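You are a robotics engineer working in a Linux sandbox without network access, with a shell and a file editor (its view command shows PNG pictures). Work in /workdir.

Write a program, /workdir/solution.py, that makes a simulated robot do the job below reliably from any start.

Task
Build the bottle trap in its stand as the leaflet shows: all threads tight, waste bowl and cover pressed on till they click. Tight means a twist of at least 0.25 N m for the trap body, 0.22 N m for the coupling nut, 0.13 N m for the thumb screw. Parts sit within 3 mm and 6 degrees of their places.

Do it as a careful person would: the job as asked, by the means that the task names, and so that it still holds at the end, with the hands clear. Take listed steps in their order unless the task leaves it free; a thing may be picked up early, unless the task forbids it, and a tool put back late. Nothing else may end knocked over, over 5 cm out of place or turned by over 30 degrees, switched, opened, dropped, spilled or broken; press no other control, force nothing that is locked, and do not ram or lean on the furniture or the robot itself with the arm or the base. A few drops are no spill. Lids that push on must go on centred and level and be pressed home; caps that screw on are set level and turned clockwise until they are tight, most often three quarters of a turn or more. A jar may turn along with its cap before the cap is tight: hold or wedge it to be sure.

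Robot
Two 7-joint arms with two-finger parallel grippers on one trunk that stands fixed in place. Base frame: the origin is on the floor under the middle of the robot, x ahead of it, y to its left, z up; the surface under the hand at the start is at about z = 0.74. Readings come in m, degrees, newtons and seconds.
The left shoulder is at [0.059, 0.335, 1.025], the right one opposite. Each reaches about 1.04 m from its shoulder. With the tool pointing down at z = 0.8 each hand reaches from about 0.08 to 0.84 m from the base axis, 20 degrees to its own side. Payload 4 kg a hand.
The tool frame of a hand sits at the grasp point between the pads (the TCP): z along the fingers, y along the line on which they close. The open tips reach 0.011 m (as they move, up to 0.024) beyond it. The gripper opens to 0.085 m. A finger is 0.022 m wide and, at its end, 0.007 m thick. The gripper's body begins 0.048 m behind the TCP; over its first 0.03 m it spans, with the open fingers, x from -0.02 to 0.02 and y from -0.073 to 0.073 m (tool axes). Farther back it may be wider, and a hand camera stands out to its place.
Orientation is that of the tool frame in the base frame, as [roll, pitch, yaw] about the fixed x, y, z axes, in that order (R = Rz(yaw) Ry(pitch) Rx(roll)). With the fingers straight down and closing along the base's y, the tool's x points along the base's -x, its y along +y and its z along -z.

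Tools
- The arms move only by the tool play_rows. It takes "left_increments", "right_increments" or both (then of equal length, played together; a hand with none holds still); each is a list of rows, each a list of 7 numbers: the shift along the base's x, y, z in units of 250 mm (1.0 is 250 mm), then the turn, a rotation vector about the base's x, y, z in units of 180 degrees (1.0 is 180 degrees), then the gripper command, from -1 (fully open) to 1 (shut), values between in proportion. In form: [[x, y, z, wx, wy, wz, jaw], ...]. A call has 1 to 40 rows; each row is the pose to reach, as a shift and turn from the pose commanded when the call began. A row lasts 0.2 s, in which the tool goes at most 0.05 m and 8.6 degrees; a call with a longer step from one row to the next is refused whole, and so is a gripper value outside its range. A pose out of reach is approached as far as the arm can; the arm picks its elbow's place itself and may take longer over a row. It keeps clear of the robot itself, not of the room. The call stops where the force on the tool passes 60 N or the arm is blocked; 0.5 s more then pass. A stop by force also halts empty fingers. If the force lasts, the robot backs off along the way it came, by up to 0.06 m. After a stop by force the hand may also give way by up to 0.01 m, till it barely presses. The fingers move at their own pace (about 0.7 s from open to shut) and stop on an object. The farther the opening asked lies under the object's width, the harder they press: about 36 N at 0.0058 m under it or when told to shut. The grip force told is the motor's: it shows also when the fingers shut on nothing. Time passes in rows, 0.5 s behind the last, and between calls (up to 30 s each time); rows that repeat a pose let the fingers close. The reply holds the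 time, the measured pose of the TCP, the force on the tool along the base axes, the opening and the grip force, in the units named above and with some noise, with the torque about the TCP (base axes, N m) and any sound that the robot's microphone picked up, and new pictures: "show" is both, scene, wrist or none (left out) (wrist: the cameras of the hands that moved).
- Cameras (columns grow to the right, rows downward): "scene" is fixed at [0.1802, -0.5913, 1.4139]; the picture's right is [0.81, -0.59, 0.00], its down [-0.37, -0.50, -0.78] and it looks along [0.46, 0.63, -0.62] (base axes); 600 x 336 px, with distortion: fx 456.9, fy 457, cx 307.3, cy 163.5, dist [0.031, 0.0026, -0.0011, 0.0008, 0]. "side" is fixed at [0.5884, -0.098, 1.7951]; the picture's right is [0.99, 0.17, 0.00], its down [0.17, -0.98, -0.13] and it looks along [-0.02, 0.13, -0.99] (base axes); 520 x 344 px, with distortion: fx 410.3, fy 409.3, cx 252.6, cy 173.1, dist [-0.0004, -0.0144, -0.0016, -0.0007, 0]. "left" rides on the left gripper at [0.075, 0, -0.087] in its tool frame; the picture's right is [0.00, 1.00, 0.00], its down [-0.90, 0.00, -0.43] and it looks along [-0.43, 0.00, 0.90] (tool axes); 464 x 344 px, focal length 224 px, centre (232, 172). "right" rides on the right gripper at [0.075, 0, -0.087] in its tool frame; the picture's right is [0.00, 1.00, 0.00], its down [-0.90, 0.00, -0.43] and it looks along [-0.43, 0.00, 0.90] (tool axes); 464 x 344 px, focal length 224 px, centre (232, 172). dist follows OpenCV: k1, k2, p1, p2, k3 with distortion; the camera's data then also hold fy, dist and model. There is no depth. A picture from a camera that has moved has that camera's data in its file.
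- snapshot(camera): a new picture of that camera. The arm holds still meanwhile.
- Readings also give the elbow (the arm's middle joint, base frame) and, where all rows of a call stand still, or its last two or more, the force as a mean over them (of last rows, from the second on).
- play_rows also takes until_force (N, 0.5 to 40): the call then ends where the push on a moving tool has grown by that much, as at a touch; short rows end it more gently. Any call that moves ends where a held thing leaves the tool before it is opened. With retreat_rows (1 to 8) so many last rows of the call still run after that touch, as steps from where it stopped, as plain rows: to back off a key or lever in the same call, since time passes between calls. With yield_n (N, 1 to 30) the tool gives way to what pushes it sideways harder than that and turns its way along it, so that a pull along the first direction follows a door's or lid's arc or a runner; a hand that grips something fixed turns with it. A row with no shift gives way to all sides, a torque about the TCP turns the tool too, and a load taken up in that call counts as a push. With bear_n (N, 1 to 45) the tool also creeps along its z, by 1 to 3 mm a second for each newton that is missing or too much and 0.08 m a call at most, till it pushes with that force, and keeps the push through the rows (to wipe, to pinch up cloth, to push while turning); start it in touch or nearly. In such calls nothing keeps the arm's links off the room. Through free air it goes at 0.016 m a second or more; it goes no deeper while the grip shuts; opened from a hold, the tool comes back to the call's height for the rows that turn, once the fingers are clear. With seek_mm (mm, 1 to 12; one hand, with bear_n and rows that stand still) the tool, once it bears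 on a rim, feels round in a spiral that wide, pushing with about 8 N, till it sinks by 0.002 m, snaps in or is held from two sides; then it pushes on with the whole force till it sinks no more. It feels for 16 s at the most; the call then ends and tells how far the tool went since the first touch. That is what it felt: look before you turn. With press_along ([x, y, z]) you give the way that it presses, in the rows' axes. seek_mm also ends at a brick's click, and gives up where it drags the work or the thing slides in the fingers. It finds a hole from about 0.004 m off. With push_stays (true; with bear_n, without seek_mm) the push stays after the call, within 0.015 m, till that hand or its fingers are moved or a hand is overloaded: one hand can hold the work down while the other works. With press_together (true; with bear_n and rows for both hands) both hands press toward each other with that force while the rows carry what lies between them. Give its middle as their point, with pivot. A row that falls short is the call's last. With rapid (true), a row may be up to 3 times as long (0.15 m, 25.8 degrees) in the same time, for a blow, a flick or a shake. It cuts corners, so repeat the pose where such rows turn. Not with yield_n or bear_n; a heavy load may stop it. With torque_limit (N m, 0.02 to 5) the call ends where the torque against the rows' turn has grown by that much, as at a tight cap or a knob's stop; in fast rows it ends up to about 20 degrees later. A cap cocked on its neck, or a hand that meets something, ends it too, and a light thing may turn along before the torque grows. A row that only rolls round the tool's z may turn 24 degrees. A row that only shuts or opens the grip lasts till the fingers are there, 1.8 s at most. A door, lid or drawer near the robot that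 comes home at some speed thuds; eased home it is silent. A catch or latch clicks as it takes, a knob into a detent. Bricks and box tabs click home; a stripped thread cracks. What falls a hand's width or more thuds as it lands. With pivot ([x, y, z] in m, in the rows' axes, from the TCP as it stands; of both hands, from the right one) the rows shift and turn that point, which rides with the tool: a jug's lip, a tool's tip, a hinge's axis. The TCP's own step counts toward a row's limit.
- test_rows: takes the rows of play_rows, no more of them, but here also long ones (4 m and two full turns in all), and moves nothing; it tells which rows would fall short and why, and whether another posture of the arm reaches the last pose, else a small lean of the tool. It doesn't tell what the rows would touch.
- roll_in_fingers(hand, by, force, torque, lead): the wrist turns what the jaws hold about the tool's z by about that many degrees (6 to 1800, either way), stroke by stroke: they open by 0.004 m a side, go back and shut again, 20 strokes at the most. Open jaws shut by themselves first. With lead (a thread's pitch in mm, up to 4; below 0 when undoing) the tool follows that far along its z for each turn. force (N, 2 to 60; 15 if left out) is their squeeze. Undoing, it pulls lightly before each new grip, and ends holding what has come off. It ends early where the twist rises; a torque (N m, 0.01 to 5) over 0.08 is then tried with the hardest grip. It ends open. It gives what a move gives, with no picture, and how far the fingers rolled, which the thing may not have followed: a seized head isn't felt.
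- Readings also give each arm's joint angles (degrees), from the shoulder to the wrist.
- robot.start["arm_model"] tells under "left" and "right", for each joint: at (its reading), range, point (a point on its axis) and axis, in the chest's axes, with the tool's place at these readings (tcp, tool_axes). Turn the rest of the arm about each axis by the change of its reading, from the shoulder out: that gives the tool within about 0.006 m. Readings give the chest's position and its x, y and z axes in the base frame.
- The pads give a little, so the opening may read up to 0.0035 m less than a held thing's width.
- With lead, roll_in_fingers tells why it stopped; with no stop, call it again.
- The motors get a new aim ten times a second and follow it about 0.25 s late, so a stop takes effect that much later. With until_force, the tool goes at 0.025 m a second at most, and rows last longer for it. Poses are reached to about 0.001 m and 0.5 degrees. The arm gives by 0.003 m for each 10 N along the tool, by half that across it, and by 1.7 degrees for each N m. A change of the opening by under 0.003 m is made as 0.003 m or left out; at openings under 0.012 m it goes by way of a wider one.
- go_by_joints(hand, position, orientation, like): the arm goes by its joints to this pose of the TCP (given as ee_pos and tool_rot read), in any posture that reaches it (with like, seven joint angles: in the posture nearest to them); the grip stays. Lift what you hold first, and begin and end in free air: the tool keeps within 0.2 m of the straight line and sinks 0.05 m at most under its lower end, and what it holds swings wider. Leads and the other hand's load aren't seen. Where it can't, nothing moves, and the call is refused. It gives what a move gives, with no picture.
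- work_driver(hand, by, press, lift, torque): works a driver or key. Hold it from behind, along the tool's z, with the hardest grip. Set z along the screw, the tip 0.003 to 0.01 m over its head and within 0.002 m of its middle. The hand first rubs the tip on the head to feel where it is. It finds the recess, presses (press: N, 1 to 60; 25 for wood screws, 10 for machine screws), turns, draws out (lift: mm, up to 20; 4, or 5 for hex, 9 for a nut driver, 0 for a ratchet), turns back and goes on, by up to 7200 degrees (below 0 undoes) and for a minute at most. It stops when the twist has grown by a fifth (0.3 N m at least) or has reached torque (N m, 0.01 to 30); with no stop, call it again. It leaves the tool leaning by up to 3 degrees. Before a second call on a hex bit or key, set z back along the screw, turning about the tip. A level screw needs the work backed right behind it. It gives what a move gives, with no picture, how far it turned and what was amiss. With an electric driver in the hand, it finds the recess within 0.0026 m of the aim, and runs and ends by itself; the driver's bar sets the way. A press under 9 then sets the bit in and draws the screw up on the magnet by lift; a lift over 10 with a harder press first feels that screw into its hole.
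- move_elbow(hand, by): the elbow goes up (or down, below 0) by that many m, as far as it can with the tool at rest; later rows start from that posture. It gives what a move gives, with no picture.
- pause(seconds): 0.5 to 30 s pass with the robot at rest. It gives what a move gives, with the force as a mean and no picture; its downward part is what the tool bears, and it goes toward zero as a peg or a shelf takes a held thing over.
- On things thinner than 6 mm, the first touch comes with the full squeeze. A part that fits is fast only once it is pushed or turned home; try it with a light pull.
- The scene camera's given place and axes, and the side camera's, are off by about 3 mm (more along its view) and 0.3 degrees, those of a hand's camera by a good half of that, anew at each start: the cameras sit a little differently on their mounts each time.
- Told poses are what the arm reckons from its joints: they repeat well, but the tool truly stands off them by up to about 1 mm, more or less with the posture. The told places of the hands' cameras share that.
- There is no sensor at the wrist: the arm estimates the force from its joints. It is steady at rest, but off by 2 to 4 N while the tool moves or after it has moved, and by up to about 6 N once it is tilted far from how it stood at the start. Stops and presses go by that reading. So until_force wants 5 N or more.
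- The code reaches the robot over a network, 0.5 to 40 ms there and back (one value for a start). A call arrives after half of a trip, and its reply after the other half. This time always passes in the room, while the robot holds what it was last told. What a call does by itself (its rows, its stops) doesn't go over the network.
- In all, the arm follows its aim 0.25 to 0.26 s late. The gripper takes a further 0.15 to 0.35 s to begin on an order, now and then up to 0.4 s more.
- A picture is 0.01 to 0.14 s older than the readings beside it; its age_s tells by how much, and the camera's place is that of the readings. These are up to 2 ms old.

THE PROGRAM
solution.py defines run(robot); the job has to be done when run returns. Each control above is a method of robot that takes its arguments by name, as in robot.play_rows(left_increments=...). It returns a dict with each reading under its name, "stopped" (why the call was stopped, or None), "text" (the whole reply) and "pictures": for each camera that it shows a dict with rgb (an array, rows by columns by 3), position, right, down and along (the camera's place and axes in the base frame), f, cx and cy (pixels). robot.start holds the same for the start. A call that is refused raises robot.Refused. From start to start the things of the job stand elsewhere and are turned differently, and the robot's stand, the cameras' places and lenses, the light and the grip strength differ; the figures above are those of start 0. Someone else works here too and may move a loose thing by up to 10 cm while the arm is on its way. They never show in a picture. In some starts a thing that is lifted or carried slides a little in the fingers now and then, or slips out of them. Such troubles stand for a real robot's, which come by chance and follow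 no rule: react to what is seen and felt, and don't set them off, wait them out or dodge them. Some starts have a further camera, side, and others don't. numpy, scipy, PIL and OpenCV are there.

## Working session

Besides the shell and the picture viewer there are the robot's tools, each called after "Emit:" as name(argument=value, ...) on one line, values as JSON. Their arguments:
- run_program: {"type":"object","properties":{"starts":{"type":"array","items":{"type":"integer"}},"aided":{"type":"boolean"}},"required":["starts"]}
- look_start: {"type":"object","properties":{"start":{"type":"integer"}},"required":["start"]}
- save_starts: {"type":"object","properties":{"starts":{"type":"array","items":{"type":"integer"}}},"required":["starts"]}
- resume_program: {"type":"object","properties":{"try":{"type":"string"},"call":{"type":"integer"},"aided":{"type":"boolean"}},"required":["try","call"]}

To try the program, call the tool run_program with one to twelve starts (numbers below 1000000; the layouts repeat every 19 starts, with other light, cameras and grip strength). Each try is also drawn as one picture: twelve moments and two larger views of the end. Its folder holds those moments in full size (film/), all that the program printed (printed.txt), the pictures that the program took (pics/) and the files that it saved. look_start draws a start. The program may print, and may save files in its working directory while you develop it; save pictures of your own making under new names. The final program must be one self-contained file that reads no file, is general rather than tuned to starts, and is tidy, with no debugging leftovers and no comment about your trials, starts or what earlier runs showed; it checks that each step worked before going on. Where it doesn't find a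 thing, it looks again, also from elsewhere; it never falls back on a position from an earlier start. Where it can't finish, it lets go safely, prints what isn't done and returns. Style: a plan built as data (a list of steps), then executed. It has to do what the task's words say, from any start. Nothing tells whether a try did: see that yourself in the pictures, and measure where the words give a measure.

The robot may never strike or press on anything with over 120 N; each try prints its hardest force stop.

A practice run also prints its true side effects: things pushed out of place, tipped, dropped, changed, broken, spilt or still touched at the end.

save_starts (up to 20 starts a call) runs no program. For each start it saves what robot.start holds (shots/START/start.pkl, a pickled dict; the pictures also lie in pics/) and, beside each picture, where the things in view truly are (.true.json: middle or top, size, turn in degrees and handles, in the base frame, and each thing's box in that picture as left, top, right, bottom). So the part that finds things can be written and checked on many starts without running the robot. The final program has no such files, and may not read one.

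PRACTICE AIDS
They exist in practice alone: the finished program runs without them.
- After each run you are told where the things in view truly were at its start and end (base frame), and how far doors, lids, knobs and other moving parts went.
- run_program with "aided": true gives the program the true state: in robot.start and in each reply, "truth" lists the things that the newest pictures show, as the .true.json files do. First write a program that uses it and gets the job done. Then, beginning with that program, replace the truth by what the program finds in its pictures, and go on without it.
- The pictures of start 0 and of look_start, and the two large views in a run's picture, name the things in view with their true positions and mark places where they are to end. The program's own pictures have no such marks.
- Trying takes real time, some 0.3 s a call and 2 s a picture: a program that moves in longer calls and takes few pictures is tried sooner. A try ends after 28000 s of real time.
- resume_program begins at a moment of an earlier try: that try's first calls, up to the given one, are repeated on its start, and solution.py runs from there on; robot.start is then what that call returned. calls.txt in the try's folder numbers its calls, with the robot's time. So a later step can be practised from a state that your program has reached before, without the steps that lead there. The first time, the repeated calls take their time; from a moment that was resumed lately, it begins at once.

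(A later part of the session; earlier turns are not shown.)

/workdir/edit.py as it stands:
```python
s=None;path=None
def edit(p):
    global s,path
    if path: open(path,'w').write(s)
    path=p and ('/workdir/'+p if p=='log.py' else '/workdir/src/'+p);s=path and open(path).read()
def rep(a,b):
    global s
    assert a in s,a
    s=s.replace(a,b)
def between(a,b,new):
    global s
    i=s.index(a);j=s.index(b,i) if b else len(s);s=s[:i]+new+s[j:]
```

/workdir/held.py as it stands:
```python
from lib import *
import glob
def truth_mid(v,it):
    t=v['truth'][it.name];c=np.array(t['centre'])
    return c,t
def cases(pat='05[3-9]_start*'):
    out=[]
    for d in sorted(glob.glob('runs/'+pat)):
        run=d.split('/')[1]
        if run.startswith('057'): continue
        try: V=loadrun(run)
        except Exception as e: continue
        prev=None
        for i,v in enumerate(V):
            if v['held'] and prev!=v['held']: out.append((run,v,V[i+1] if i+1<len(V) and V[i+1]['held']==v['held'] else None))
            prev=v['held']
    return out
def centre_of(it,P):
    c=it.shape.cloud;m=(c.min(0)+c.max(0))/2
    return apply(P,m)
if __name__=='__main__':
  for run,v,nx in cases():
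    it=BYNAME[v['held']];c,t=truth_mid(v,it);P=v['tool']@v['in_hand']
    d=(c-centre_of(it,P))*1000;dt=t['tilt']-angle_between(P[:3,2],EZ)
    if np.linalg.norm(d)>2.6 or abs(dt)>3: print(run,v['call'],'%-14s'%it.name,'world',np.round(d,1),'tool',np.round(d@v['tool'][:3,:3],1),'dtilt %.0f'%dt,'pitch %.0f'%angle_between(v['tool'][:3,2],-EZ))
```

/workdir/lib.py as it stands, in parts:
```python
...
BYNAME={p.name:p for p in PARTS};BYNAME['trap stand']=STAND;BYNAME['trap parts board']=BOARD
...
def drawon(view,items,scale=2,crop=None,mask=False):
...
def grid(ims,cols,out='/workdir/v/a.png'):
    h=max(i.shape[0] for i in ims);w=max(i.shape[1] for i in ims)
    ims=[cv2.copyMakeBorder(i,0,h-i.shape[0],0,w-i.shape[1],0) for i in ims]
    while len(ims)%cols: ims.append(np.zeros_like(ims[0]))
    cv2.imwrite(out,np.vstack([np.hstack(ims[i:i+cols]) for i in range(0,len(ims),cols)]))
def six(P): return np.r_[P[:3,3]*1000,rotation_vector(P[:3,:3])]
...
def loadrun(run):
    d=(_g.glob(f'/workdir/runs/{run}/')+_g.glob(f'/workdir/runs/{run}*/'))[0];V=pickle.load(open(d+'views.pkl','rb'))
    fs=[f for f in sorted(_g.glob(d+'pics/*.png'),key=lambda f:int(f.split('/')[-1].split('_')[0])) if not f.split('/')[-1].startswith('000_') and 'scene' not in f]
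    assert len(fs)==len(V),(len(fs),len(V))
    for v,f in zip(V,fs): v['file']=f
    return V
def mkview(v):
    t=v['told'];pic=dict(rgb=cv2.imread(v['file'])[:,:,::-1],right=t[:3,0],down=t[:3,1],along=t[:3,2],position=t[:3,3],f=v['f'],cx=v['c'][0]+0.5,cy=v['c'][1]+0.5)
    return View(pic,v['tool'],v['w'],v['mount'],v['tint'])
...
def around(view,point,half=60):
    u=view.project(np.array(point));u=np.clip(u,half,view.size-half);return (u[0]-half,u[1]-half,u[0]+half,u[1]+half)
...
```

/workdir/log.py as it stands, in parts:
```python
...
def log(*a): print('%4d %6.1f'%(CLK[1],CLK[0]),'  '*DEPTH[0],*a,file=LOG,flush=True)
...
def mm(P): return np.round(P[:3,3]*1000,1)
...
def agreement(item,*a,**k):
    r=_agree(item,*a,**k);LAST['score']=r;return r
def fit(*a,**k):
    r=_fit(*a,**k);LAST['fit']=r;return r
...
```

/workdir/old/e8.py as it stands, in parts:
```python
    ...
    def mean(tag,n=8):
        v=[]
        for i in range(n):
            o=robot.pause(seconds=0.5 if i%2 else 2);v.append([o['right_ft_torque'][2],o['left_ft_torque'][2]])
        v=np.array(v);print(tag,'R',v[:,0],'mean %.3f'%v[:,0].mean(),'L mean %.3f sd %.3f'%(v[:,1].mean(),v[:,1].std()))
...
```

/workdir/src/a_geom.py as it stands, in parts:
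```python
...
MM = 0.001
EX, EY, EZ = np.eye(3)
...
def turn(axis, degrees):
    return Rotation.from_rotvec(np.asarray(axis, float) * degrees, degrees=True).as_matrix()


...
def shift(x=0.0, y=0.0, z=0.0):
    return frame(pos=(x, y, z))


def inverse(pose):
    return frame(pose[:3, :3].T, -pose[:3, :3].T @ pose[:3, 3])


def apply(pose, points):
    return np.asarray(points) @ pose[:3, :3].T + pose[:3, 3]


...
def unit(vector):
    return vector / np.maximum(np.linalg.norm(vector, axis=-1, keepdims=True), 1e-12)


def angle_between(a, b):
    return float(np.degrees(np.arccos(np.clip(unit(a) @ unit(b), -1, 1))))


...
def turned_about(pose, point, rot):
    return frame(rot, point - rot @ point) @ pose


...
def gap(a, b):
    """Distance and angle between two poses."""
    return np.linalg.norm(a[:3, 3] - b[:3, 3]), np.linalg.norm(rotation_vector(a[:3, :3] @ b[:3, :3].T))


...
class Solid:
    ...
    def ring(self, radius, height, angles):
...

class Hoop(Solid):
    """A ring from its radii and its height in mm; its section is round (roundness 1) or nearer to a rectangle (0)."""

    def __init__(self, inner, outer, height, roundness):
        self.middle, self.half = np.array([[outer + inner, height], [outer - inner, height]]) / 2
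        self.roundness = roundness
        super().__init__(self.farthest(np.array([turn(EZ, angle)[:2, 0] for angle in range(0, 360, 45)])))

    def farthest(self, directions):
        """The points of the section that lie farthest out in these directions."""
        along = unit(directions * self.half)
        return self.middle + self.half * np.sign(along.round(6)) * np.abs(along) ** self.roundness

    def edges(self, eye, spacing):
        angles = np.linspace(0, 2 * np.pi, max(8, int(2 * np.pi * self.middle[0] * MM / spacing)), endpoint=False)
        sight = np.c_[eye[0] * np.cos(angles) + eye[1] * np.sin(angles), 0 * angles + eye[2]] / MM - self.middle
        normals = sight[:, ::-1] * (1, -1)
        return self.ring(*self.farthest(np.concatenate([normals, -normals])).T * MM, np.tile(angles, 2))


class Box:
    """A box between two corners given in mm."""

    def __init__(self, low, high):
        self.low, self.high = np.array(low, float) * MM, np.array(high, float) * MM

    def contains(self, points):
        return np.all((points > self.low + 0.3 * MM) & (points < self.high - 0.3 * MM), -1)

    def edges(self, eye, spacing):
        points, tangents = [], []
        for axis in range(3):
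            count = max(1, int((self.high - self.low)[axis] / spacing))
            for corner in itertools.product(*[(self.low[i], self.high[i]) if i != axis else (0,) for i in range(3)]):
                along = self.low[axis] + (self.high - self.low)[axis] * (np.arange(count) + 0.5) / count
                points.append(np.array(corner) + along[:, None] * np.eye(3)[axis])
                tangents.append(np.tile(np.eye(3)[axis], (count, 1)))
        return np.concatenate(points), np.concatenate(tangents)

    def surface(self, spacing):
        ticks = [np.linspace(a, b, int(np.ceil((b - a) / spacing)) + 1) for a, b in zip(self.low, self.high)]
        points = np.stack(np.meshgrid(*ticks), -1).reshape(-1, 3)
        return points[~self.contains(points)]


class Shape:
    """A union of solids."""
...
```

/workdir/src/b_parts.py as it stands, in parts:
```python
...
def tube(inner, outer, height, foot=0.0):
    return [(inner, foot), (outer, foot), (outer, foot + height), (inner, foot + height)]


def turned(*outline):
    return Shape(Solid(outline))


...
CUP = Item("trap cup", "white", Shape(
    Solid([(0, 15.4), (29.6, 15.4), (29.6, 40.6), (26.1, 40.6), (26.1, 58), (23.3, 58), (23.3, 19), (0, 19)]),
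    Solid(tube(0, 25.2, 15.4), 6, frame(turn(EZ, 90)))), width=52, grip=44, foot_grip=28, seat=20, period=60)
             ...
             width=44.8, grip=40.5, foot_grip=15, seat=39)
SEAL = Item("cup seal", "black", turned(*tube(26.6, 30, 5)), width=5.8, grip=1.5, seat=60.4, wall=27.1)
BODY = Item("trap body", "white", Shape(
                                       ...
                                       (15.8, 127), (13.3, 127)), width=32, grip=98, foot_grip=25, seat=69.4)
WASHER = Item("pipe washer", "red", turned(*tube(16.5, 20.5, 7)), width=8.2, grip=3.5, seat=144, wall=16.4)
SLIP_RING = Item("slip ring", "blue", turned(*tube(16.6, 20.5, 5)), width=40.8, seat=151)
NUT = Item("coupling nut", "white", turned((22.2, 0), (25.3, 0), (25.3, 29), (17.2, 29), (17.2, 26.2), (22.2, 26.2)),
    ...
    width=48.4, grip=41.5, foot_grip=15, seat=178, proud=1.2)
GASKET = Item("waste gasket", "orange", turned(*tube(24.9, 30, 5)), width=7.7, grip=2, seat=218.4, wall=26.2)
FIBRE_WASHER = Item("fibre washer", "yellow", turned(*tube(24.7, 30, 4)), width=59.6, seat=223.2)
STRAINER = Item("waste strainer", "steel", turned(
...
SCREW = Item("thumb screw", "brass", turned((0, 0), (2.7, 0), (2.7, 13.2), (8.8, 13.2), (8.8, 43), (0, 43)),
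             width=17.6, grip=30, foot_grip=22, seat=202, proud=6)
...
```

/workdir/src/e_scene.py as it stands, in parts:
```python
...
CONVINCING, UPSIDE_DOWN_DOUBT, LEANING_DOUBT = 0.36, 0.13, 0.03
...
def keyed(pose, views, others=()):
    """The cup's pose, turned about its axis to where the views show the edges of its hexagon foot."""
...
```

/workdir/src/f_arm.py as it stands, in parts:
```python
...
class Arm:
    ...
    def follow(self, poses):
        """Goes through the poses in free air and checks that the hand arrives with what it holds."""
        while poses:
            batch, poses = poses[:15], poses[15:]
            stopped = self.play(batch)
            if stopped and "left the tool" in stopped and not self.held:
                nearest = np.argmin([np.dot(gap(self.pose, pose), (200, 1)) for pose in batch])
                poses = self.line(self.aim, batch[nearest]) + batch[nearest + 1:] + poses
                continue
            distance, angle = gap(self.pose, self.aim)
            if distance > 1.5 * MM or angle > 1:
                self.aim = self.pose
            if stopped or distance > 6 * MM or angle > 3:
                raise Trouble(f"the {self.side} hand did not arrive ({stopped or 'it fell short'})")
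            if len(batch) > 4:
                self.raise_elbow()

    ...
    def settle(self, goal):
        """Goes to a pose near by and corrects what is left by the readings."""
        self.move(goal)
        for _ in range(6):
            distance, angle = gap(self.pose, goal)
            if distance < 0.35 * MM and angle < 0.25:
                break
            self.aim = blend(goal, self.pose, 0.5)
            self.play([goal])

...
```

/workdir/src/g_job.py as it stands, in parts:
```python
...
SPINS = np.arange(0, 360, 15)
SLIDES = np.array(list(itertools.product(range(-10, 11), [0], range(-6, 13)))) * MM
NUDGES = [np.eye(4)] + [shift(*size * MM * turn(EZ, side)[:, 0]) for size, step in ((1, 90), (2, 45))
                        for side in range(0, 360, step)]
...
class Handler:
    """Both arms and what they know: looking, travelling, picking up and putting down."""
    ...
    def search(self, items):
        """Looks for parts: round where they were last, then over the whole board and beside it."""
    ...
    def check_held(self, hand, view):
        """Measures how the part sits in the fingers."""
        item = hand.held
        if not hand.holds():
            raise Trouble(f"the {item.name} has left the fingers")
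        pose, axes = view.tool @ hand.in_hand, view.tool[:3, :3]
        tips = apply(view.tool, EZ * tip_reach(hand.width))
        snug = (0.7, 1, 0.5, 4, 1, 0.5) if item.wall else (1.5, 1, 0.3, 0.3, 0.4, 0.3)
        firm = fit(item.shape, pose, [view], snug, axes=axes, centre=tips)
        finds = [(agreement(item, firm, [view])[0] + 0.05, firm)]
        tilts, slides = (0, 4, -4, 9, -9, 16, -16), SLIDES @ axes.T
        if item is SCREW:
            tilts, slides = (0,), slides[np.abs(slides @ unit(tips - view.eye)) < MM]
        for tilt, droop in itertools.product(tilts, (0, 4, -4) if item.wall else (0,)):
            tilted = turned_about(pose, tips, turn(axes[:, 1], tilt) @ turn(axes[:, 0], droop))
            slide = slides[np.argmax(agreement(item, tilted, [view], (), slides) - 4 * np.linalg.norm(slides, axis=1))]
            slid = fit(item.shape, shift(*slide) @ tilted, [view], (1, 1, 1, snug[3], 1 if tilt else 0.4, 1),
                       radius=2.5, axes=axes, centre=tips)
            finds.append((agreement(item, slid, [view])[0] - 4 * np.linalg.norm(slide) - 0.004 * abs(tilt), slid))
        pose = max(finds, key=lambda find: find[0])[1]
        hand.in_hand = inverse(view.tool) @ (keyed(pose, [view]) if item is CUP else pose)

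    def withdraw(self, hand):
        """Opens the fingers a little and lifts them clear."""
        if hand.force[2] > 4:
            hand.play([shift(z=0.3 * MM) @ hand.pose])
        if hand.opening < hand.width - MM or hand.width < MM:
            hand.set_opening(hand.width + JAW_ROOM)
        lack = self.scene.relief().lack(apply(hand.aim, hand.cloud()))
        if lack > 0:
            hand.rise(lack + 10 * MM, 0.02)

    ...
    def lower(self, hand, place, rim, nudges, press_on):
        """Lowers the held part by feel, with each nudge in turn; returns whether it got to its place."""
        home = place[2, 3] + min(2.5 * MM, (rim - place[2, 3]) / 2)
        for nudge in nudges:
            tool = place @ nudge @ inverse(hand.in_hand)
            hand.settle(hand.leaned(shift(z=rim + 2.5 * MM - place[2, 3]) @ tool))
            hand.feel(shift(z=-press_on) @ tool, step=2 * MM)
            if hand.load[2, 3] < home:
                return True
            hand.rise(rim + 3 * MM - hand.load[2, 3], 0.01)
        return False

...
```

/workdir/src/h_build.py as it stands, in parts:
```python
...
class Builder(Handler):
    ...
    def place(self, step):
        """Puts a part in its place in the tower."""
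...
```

```bash
cd /workdir && cat > q.py <<'E'
from edit import *
edit('a_geom.py')
between('class Hoop','class Box:','''class Hoop(Solid):
    """A ring with a well rounded section, from its radii and its height in mm."""

    def __init__(self, inner, outer, height):
        self.middle, self.half = np.array([[outer + inner, height], [outer - inner, height]]) / 2
        super().__init__(self.farthest(np.array([turn(EZ, angle)[:2, 0] for angle in range(0, 360, 45)])))

    def farthest(self, directions):
        """The points of the section that lie farthest out in these directions."""
        along = unit(directions * self.half).round(6)
        return self.middle + self.half * np.sign(along) * np.abs(along) ** 0.55

    def edges(self, eye, spacing):
        angles = np.linspace(0, 2 * np.pi, max(8, int(2 * np.pi * self.middle[0] * MM / spacing)), endpoint=False)
        sight = np.c_[eye[0] * np.cos(angles) + eye[1] * np.sin(angles), 0 * angles + eye[2]] / MM - self.middle
        normals = sight[:, ::-1] * (1, -1)
        return self.ring(*self.farthest(np.concatenate([normals, -normals])).T * MM, np.tile(angles, 2))


''')
edit('b_parts.py')
for d in ('26.6, 30, 5','16.5, 20.5, 7','16.6, 20.5, 5','24.9, 30, 5','24.7, 30, 4'): rep(f'turned(*tube({d}))',f'Shape(Hoop({d}))')
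edit('g_job.py')
rep('''SLIDES = np.array(list(itertools.product(range(-10, 11), [0], range(-6, 13)))) * MM
''','''SLIDES = np.array(list(itertools.product(range(-6, 7), range(-4, 15))))  # mm along the pads, and down
SLIDE_DOUBTS = 0.004 * SLIDES[:, 0] ** 2 + 0.004 * np.abs(SLIDES[:, 1]) + 0.003 * np.minimum(SLIDES[:, 1], 0) ** 2
''')
between('''        snug = (0.7, 1''','''    def withdraw''','''        slides, finds = SLIDES @ [unit(np.cross(axes[:, 1], EZ)), -EZ] * MM, []
        tilts = [(0, droop) for droop in (0, 4, -4, 8, -8)] if item.wall else [(tilt, 0) for tilt in (0, 4, -4, 9, -9, 16, -16)]
        for tilt, droop in tilts[:1] if item is SCREW else tilts:
            tilted = turned_about(pose, tips, turn(axes[:, 1], tilt) @ turn(axes[:, 0], droop))
            scores = agreement(item, tilted, [view], (), slides) - SLIDE_DOUBTS
            for index in {scores.argmax(), (scores - SLIDES.any(1)).argmax()}:
                slack = (1, 1, 0.7, 3 if item.wall else 0.3, 1 if tilt else 0.4, 0.5)
                found = fit(item.shape, shift(*slides[index]) @ tilted, [view], slack, radius=3, axes=axes, centre=tips)
                doubt = SLIDE_DOUBTS[index] + 0.03 * (index != scores.size) * SLIDES[index].any() + 0.006 * abs(tilt) + 0.003 * abs(droop)
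                finds.append((agreement(item, found, [view])[0] - doubt, found))
        pose = max(finds, key=lambda find: find[0])[1]
        hand.in_hand = inverse(view.tool) @ (keyed(pose, [view]) if item is CUP else pose)

''')
edit(None)
E
python3 q.py; cat > q2.py <<'E'
from held import *
import sys,types
C=[c for c in cases('05[568]_start*') if c[0]!='055_start1']
k=int(sys.argv[1]);C=C[k::2]
rng=np.random.default_rng(k);R={}
for run,v,nx in C:
    it=BYNAME[v['held']];c,t=truth_mid(v,it);view=mkview(v)
    if t['tilt']>30: continue
    for up in (0,3,7):
        if up and rng.random()<0.5: continue
        h=types.SimpleNamespace(held=it,holds=lambda:True,width=v['w'],in_hand=inverse(view.tool)@shift(z=up*MM)@view.tool@v['in_hand'])
        Handler.check_held(None,h,view);P=view.tool@h.in_hand
        d=(centre_of(it,P)-c)*1000;dt=angle_between(P[:3,2],EZ)-t['tilt'];e=(np.hypot(*d[:2]),abs(d[2]),abs(dt));R.setdefault(up,[]).append(e)
        if e[0]>2.6 or e[1]>2.6 or e[2]>3.5: print(run,v['call'],it.name,'up',up,np.round(d,1),'dtilt %.1f'%dt,flush=True)
for up,e in R.items(): print('up',up,len(e),'rms',np.sqrt(np.mean(np.square(e),0)))
E
(python3 q2.py 0 > o0.txt 2>&1 &  python3 q2.py 1 > o1.txt 2>&1; wait); cat o0.txt o1.txt
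```

```text
055_start3 499 dip pipe up 3 [-0.8  0.   2.7] dtilt -0.7
055_start3 499 dip pipe up 7 [-0.3 -0.4  4.8] dtilt -0.8
055_start3 1180 waste cover up 3 [ 0.4 -1.3  2.6] dtilt -0.9
055_start3 1269 waste cover up 3 [-0.1 -0.   2.7] dtilt -0.8
055_start3 1641 waste cover up 3 [ 1.3 -0.5  2.7] dtilt 0.3
055_start4 75 trap cup up 3 [0.2 0.1 2.6] dtilt 0.3
055_start4 171 cup seal up 0 [-0.5  0.8  2.7] dtilt 3.3
055_start4 304 trap body up 3 [-0.6  0.6  2.6] dtilt 0.2
055_start4 580 coupling nut up 3 [0.  0.3 2.7] dtilt -0.4
055_start4 973 thumb screw up 0 [-0.2 -0.5 -3.4] dtilt -0.6
055_start5 146 cup seal up 7 [ 0.2 -1.   4.3] dtilt 2.6
055_start5 556 coupling nut up 3 [1.3 1.3 2.8] dtilt 0.4
055_start6 1457 waste cover up 7 [ 0.5 -1.1  7.3] dtilt 3.7
055_start9 935 thumb screw up 0 [ 1.1 -1.1 -2.7] dtilt -0.9
055_start9 935 thumb screw up 7 [ 1.1 -0.9  4.4] dtilt -0.8
056_start1 101 hair sieve up 7 [2.  0.7 3.3] dtilt 0.4
056_start1 553 pipe washer up 7 [0.9 1.2 5.2] dtilt 3.4
056_start1 642 coupling nut up 3 [1.  0.6 2.9] dtilt 0.3
056_start3 504 dip pipe up 7 [ 0.  -0.7  7.3] dtilt -0.9
056_start9 559 coupling nut up 0 [-0.   0.4 -0.2] dtilt 3.6
058_start0 115 trap cup up 7 [2.1 0.3 2.9] dtilt 0.2
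058_start0 204 cup seal up 3 [2.3 0.6 2.5] dtilt -3.7
058_start0 204 cup seal up 7 [2.4 0.9 3.3] dtilt -4.1
058_start0 1412 waste cover up 3 [ 0.4 -0.7  3. ] dtilt 0.1
058_start10 459 dip pipe up 7 [0.7 0.8 6.9] dtilt 0.3
058_start10 1006 thumb screw up 0 [-0.2  1.7 -6.5] dtilt -1.7
058_start10 1006 thumb screw up 3 [-0.2  1.7 -6.5] dtilt -1.7
058_start11 76 trap cup up 3 [ 1.  -0.1  2.8] dtilt 0.3
058_start11 689 pipe washer up 3 [1.  0.4 2.7] dtilt -0.5
058_start2 495 pipe washer up 3 [-0.7 -1.5  3.2] dtilt 2.7
058_start2 813 waste gasket up 0 [-0.3  3.5 -6.9] dtilt 1.3
058_start2 813 waste gasket up 7 [-0.1  2.2 -4.1] dtilt 1.2
058_start7 122 hair sieve up 3 [-1.7  2.4 -1.3] dtilt 0.2
058_start7 122 hair sieve up 7 [-1.7  2.4 -1.3] dtilt 0.2
058_start7 415 pipe washer up 3 [ 0.2 -0.3  2.7] dtilt -0.2
058_start7 527 coupling nut up 3 [1.2 0.2 2.7] dtilt 0.3
058_start7 527 coupling nut up 7 [1.2 0.2 2.7] dtilt 0.3
058_start8 109 hair sieve up 3 [ 2.2 -0.9  2.8] dtilt 0.5
058_start8 193 cup seal up 0 [ 2.  -1.8  0.4] dtilt 1.5
058_start8 335 trap body up 3 [ 2.1 -1.2  2.9] dtilt 0.4
058_start8 521 pipe washer up 3 [ 1.5 -0.1  3. ] dtilt 0.3
058_start8 521 pipe washer up 7 [1.  0.3 5.7] dtilt 4.6
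058_start8 623 coupling nut up 3 [0.1 0.2 3. ] dtilt 0.2
up 0 107 rms [1.356 1.194 0.842]
up 3 58 rms [1.361 2.158 0.904]
up 7 60 rms [1.383 2.607 1.321]
055_start3 116 hair sieve up 3 [ 0.6 -0.8  3.4] dtilt 0.1
055_start3 116 hair sieve up 7 [ 0.2 -1.1  2.6] dtilt 0.2
055_start3 1090 thumb screw up 7 [-0.7  1.3  5.3] dtilt -1.6
055_start4 115 hair sieve up 3 [ 0.1 -0.8  2.9] dtilt 0.3
055_start4 257 trap body up 7 [ 0.8 -3.3 -2.7] dtilt 2.3
055_start4 449 dip pipe up 3 [-1.   0.9  3.4] dtilt 0.1
055_start5 405 dip pipe up 7 [ 1.2 -0.   6.4] dtilt -0.9
055_start5 706 waste bowl up 7 [1.3 1.  2.9] dtilt 0.1
055_start5 889 thumb screw up 7 [-2.6  1.5  4. ] dtilt -1.9
055_start6 147 cup seal up 7 [1.1 1.2 4.2] dtilt 0.2
055_start6 591 coupling nut up 3 [ 0.1 -0.1  3.3] dtilt 0.3
055_start6 784 waste gasket up 0 [ 0.2  2.6 -3.1] dtilt 0.8
055_start6 784 waste gasket up 3 [ 0.2  2.6 -3.1] dtilt 0.8
055_start6 1355 waste cover up 3 [-0.7 -0.2  3. ] dtilt -0.8
055_start6 1355 waste cover up 7 [-0.7 -0.2  3. ] dtilt -0.8
055_start9 790 fibre washer up 3 [ 1.1 -1.6  3. ] dtilt 0.2
056_start1 855 waste bowl up 3 [ 0.7 -0.3  3.2] dtilt 0.3
056_start3 1125 thumb screw up 0 [  1.9   1.  -16.9] dtilt -0.8
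056_start9 402 dip pipe up 3 [ 0.1 -0.4  3.3] dtilt -0.7
056_start9 1569 waste cover up 3 [ 1.2 -1.3  2.8] dtilt 0.1
058_start0 962 thumb screw up 0 [  1.5  -1.3 -10.6] dtilt -0.8
058_start0 962 thumb screw up 3 [  1.5  -1.3 -10.6] dtilt -0.8
058_start0 962 thumb screw up 7 [ 1.1 -1.8 -5.1] dtilt -0.8
058_start11 116 hair sieve up 7 [ 1.2 -0.5  3.4] dtilt 0.2
058_start11 471 trap body up 0 [-2.7  0.  -0.3] dtilt 4.1
058_start11 644 dip pipe up 7 [ 0.5 -1.   4. ] dtilt 0.2
058_start2 74 trap cup up 3 [-0.8 -0.2  2.8] dtilt 0.1
058_start2 751 waste bowl up 3 [ 0.1 -0.6  3.4] dtilt 0.0
058_start2 981 thumb screw up 0 [-0.4  1.2  3.2] dtilt -0.8
058_start7 71 trap cup up 3 [1.8 0.1 3.3] dtilt -0.8
058_start7 152 cup seal up 0 [-0.3  0.8 -2.9] dtilt -1.6
058_start8 285 trap body up 0 [ -3.7   0.5 -11.1] dtilt -0.6
058_start8 285 trap body up 3 [ -4.9   0.8 -11.6] dtilt 3.5
058_start8 285 trap body up 7 [-2.8  0.2 -5.5] dtilt -0.3
058_start8 473 dip pipe up 3 [ 1.6 -1.2  3.3] dtilt 0.1
058_start8 473 dip pipe up 7 [ 1.9 -1.1  7.3] dtilt 0.2
058_start8 990 thumb screw up 0 [ 1.2  1.5 -4.1] dtilt 0.3
058_start8 990 thumb screw up 3 [ 1.2  1.5 -4.1] dtilt 0.3
058_start8 990 thumb screw up 7 [ 1.3  0.6 -3. ] dtilt 0.3
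up 0 107 rms [1.419 2.422 0.872]
up 3 60 rms [1.513 2.949 0.86 ]
up 7 50 rms [1.574 2.632 0.855]
```

```bash
cd /workdir && cat > q.py <<'E'
from lib import *
import types
ims=[]
for run,call in (('058_start8',285),('058_start2',813),('056_start3',1125)):
    V=loadrun(run);i=[k for k,v in enumerate(V) if v['call']==call][0];v=V[i];view=mkview(v);it=BYNAME[v['held']]
    h=types.SimpleNamespace(held=it,holds=lambda:True,width=v['w'],in_hand=v['in_hand']);Handler.check_held(None,h,view)
    P0=view.tool@v['in_hand'];P1=view.tool@h.in_hand
    c=around(view,apply(P0,it.shape.middle),100)
    print(run,six(v['in_hand']),six(h.in_hand),agreement(it,P0,[view]),agreement(it,P1,[view]))
    ims+=[drawon(view,[],2,c),drawon(view,[(it.shape,P0)],2,c),drawon(view,[(it.shape,P1)],2,c)]
grid(ims,3)
E
python3 q.py
```

```text
058_start8 [ 70.664   0.011  30.944 -70.757 -86.233  54.128] [ 80.891   0.294  31.676 -70.619 -86.317  54.314] [0.] [0.13]
058_start2 [  -0.206  -26.202   26.445 -142.736  109.545    0.018] [  -3.415  -26.37    32.495 -140.098  107.56     3.932] [0.548] [0.7]
056_start3 [-18.486  -0.     50.011 103.957 104.421  37.641] [-25.883   0.205  62.057 104.062 104.355  37.489] [0.438] [0.57]
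```

View /workdir/v/a.png

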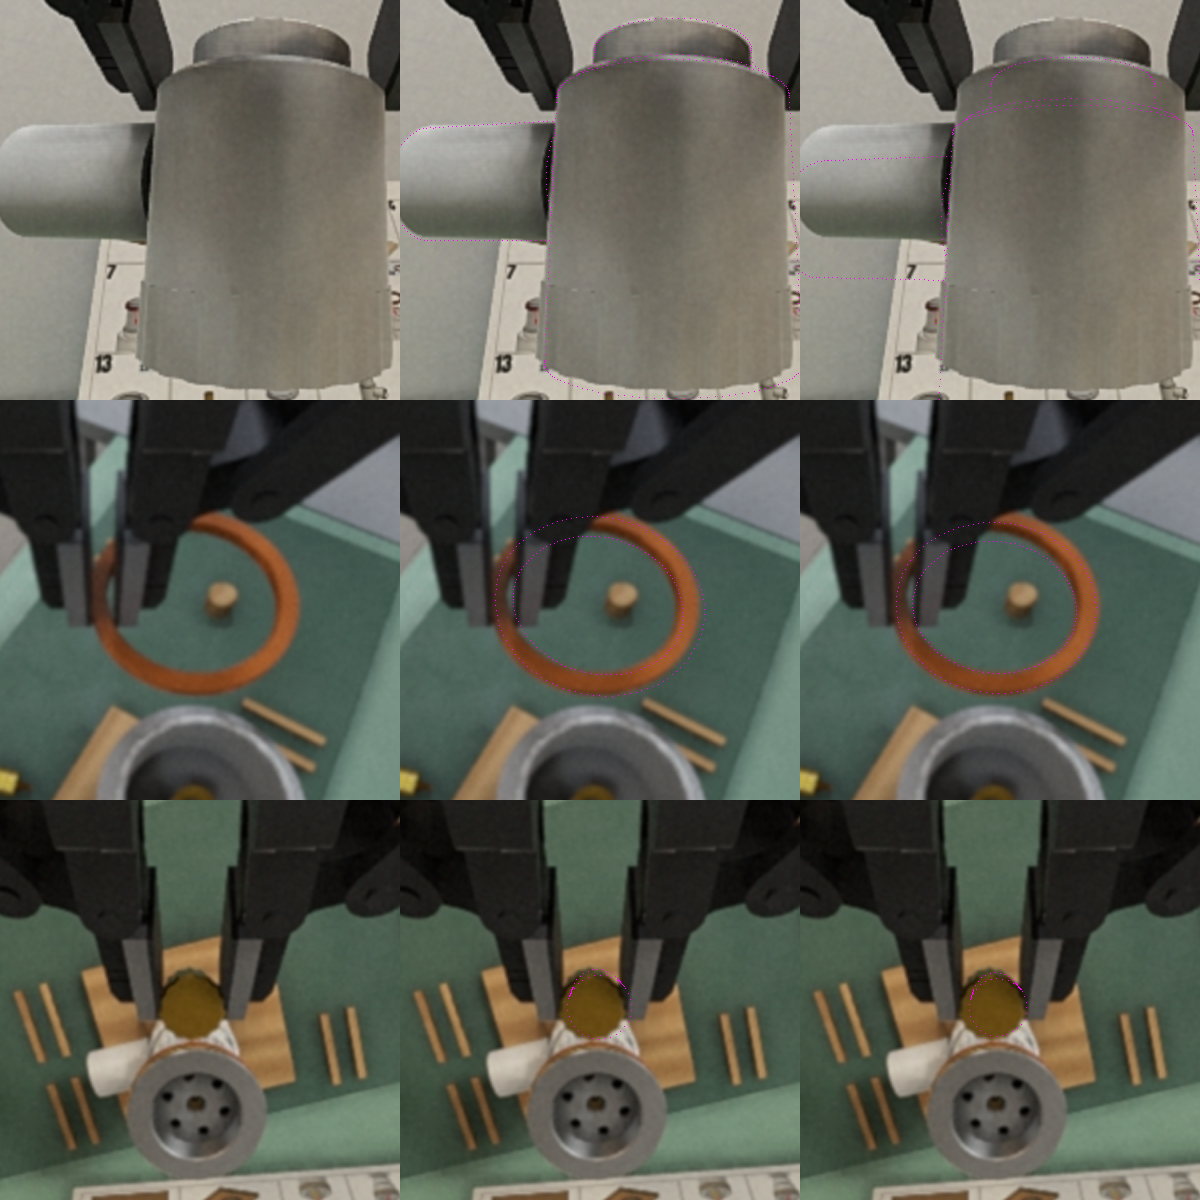

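```bash
cd /workdir && cat > q.py <<'E'
from edit import *
edit('g_job.py')
between('''        slides, finds = SLIDES @''','''    def withdraw''','''        slides = SLIDES @ [unit(np.cross(axes[:, 1], EZ)), -EZ] * MM
        unseen = np.abs(unit(slides) @ unit(tips - view.eye)) > 0.9
        slack = (1, 1, 0.7, 3 if item.wall else 0.3, 0.4, 0.5)
        firm = fit(item.shape, pose, [view], slack, radius=3, axes=axes, centre=tips)
        finds = [(max(agreement(item, firm, [view])[0], CONVINCING) + 0.03, firm)]
        for tilt in (0,) if item is SCREW else (0, 4, -4, 8, -8) if item.wall else (0, 4, -4, 9, -9, 16, -16):
            tilted = turned_about(pose, tips, turn(axes[:, 0 if item.wall else 1], tilt))
            best = np.argmax(agreement(item, tilted, [view], (), slides) - SLIDE_DOUBTS - unseen)
            slid = fit(item.shape, shift(*slides[best]) @ tilted, [view], slack, radius=3, axes=axes, centre=tips)
            finds.append((agreement(item, slid, [view])[0] - SLIDE_DOUBTS[best] - (0.003 if item.wall else 0.008) * abs(tilt), slid))
        pose = max(finds, key=lambda find: find[0])[1]
        hand.in_hand = inverse(view.tool) @ (keyed(pose, [view]) if item is CUP else pose)

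''')
rep('''home = place[2, 3] + min(2.5 * MM, (rim - place[2, 3]) / 2)''','''home = place[2, 3] + min(5 * MM, (rim - place[2, 3]) / 2)''')
edit('f_arm.py')
rep('if stopped or distance > 6 * MM or angle > 3:','if stopped or distance > 10 * MM or angle > 3:')
rep('''        for _ in range(6):
            distance, angle = gap(self.pose, goal)
            if distance < 0.35 * MM and angle < 0.25:
                break
''','''        tried = 0.0
        for _ in range(6):
            distance, angle = gap(self.pose, goal)
            tried += distance / 2
            if distance < 0.35 * MM and angle < 0.25 or tried > 4 * MM:
                break
''')
edit(None)
E
python3 q.py; grep -n 'def unit' -A3 src/a_geom.py; (python3 q2.py 0 > o0.txt 2>&1 &  python3 q2.py 1 > o1.txt 2>&1; wait); cat o0.txt o1.txt | grep 'up 0\|rms'; cat o0.txt o1.txt | grep -c 'up 7'
```

```text
43:def unit(vector):
44-    return vector / np.maximum(np.linalg.norm(vector, axis=-1, keepdims=True), 1e-12)
45-
46-
055_start3 151 cup seal up 0 [-0.5 -0.3 -1.3] dtilt -4.1
055_start4 973 thumb screw up 0 [-0.2 -0.5 -3.4] dtilt -0.6
055_start9 935 thumb screw up 0 [ 1.1 -1.1 -2.7] dtilt -0.9
058_start8 193 cup seal up 0 [ 1.9 -1.9 -0. ] dtilt 0.1
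up 0 107 rms [1.312 0.745 0.719]
up 3 58 rms [1.325 2.081 0.766]
up 7 60 rms [1.414 2.784 1.301]
055_start5 233 trap body up 0 [-1.1 -2.2  2.7] dtilt -1.7
056_start3 1125 thumb screw up 0 [ 0.2  1.9 -2.9] dtilt -0.9
058_start0 962 thumb screw up 0 [ 1.1 -1.8 -3. ] dtilt -0.8
058_start2 981 thumb screw up 0 [-0.4  1.2  3.2] dtilt -0.8
up 0 107 rms [1.355 0.968 0.7  ]
up 3 60 rms [1.353 2.278 0.869]
up 7 50 rms [1.539 3.227 0.912]
36
```

```bash
cd /workdir && cat > q.py <<'E'
import re,glob
n=0
for f in sorted(glob.glob('runs/0[45]*_start*/log.txt')):
    cur=None;g=None;k=0;out=[]
    for l in open(f,errors='ignore'):
        m=re.search(r' pick (.*?) (left|right) pitch (\d+)',l)
        if m: cur=m.group(1)
        if re.search(r' grip: [lr]',l): g=float(l.split()[1]);k+=1
        if '! play_rows' in l and 'left the tool' in l and g and float(l.split()[1])-g<40: out.append('#%d %s +%.1fs%s'%(k,cur,float(l.split()[1])-g,' thud'*('thud' in l)))
    if k>3: print(f[5:16],k,out)
E
python3 q.py
```

```text
042_start7/ 27 ['#12 None +1.2s', '#13 None +6.4s thud', '#27 None +3.7s thud']
044_start0/ 13 ['#4 None +2.6s']
044_start3/ 4 []
047_start1/ 19 []
047_start2/ 17 []
047_start3/ 19 ['#12 waste gasket +10.2s']
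047_start5/ 15 ['#12 waste gasket +14.7s']
048_start1/ 13 ['#10 waste gasket +16.1s']
048_start10 11 []
048_start2/ 63 []
048_start4/ 17 []
055_start1/ 21 ['#15 dip pipe +5.4s']
055_start3/ 28 []
055_start4/ 16 []
055_start5/ 15 []
055_start6/ 16 []
055_start9/ 14 []
056_start1/ 16 ['#4 trap body +1.6s', '#5 trap body +3.3s thud', '#16 waste cover +3.9s thud']
056_start3/ 17 []
056_start9/ 15 []
057_start1/ 13 []
057_start3/ 12 []
057_start9/ 12 []
058_start0/ 16 ['#1 trap cup +1.3s']
058_start10 15 []
058_start11 17 ['#12 waste bowl +7.6s']
058_start2/ 16 []
058_start7/ 13 ['#11 fibre washer +5.1s thud']
058_start8/ 16 ['#12 waste gasket +8.2s']
```

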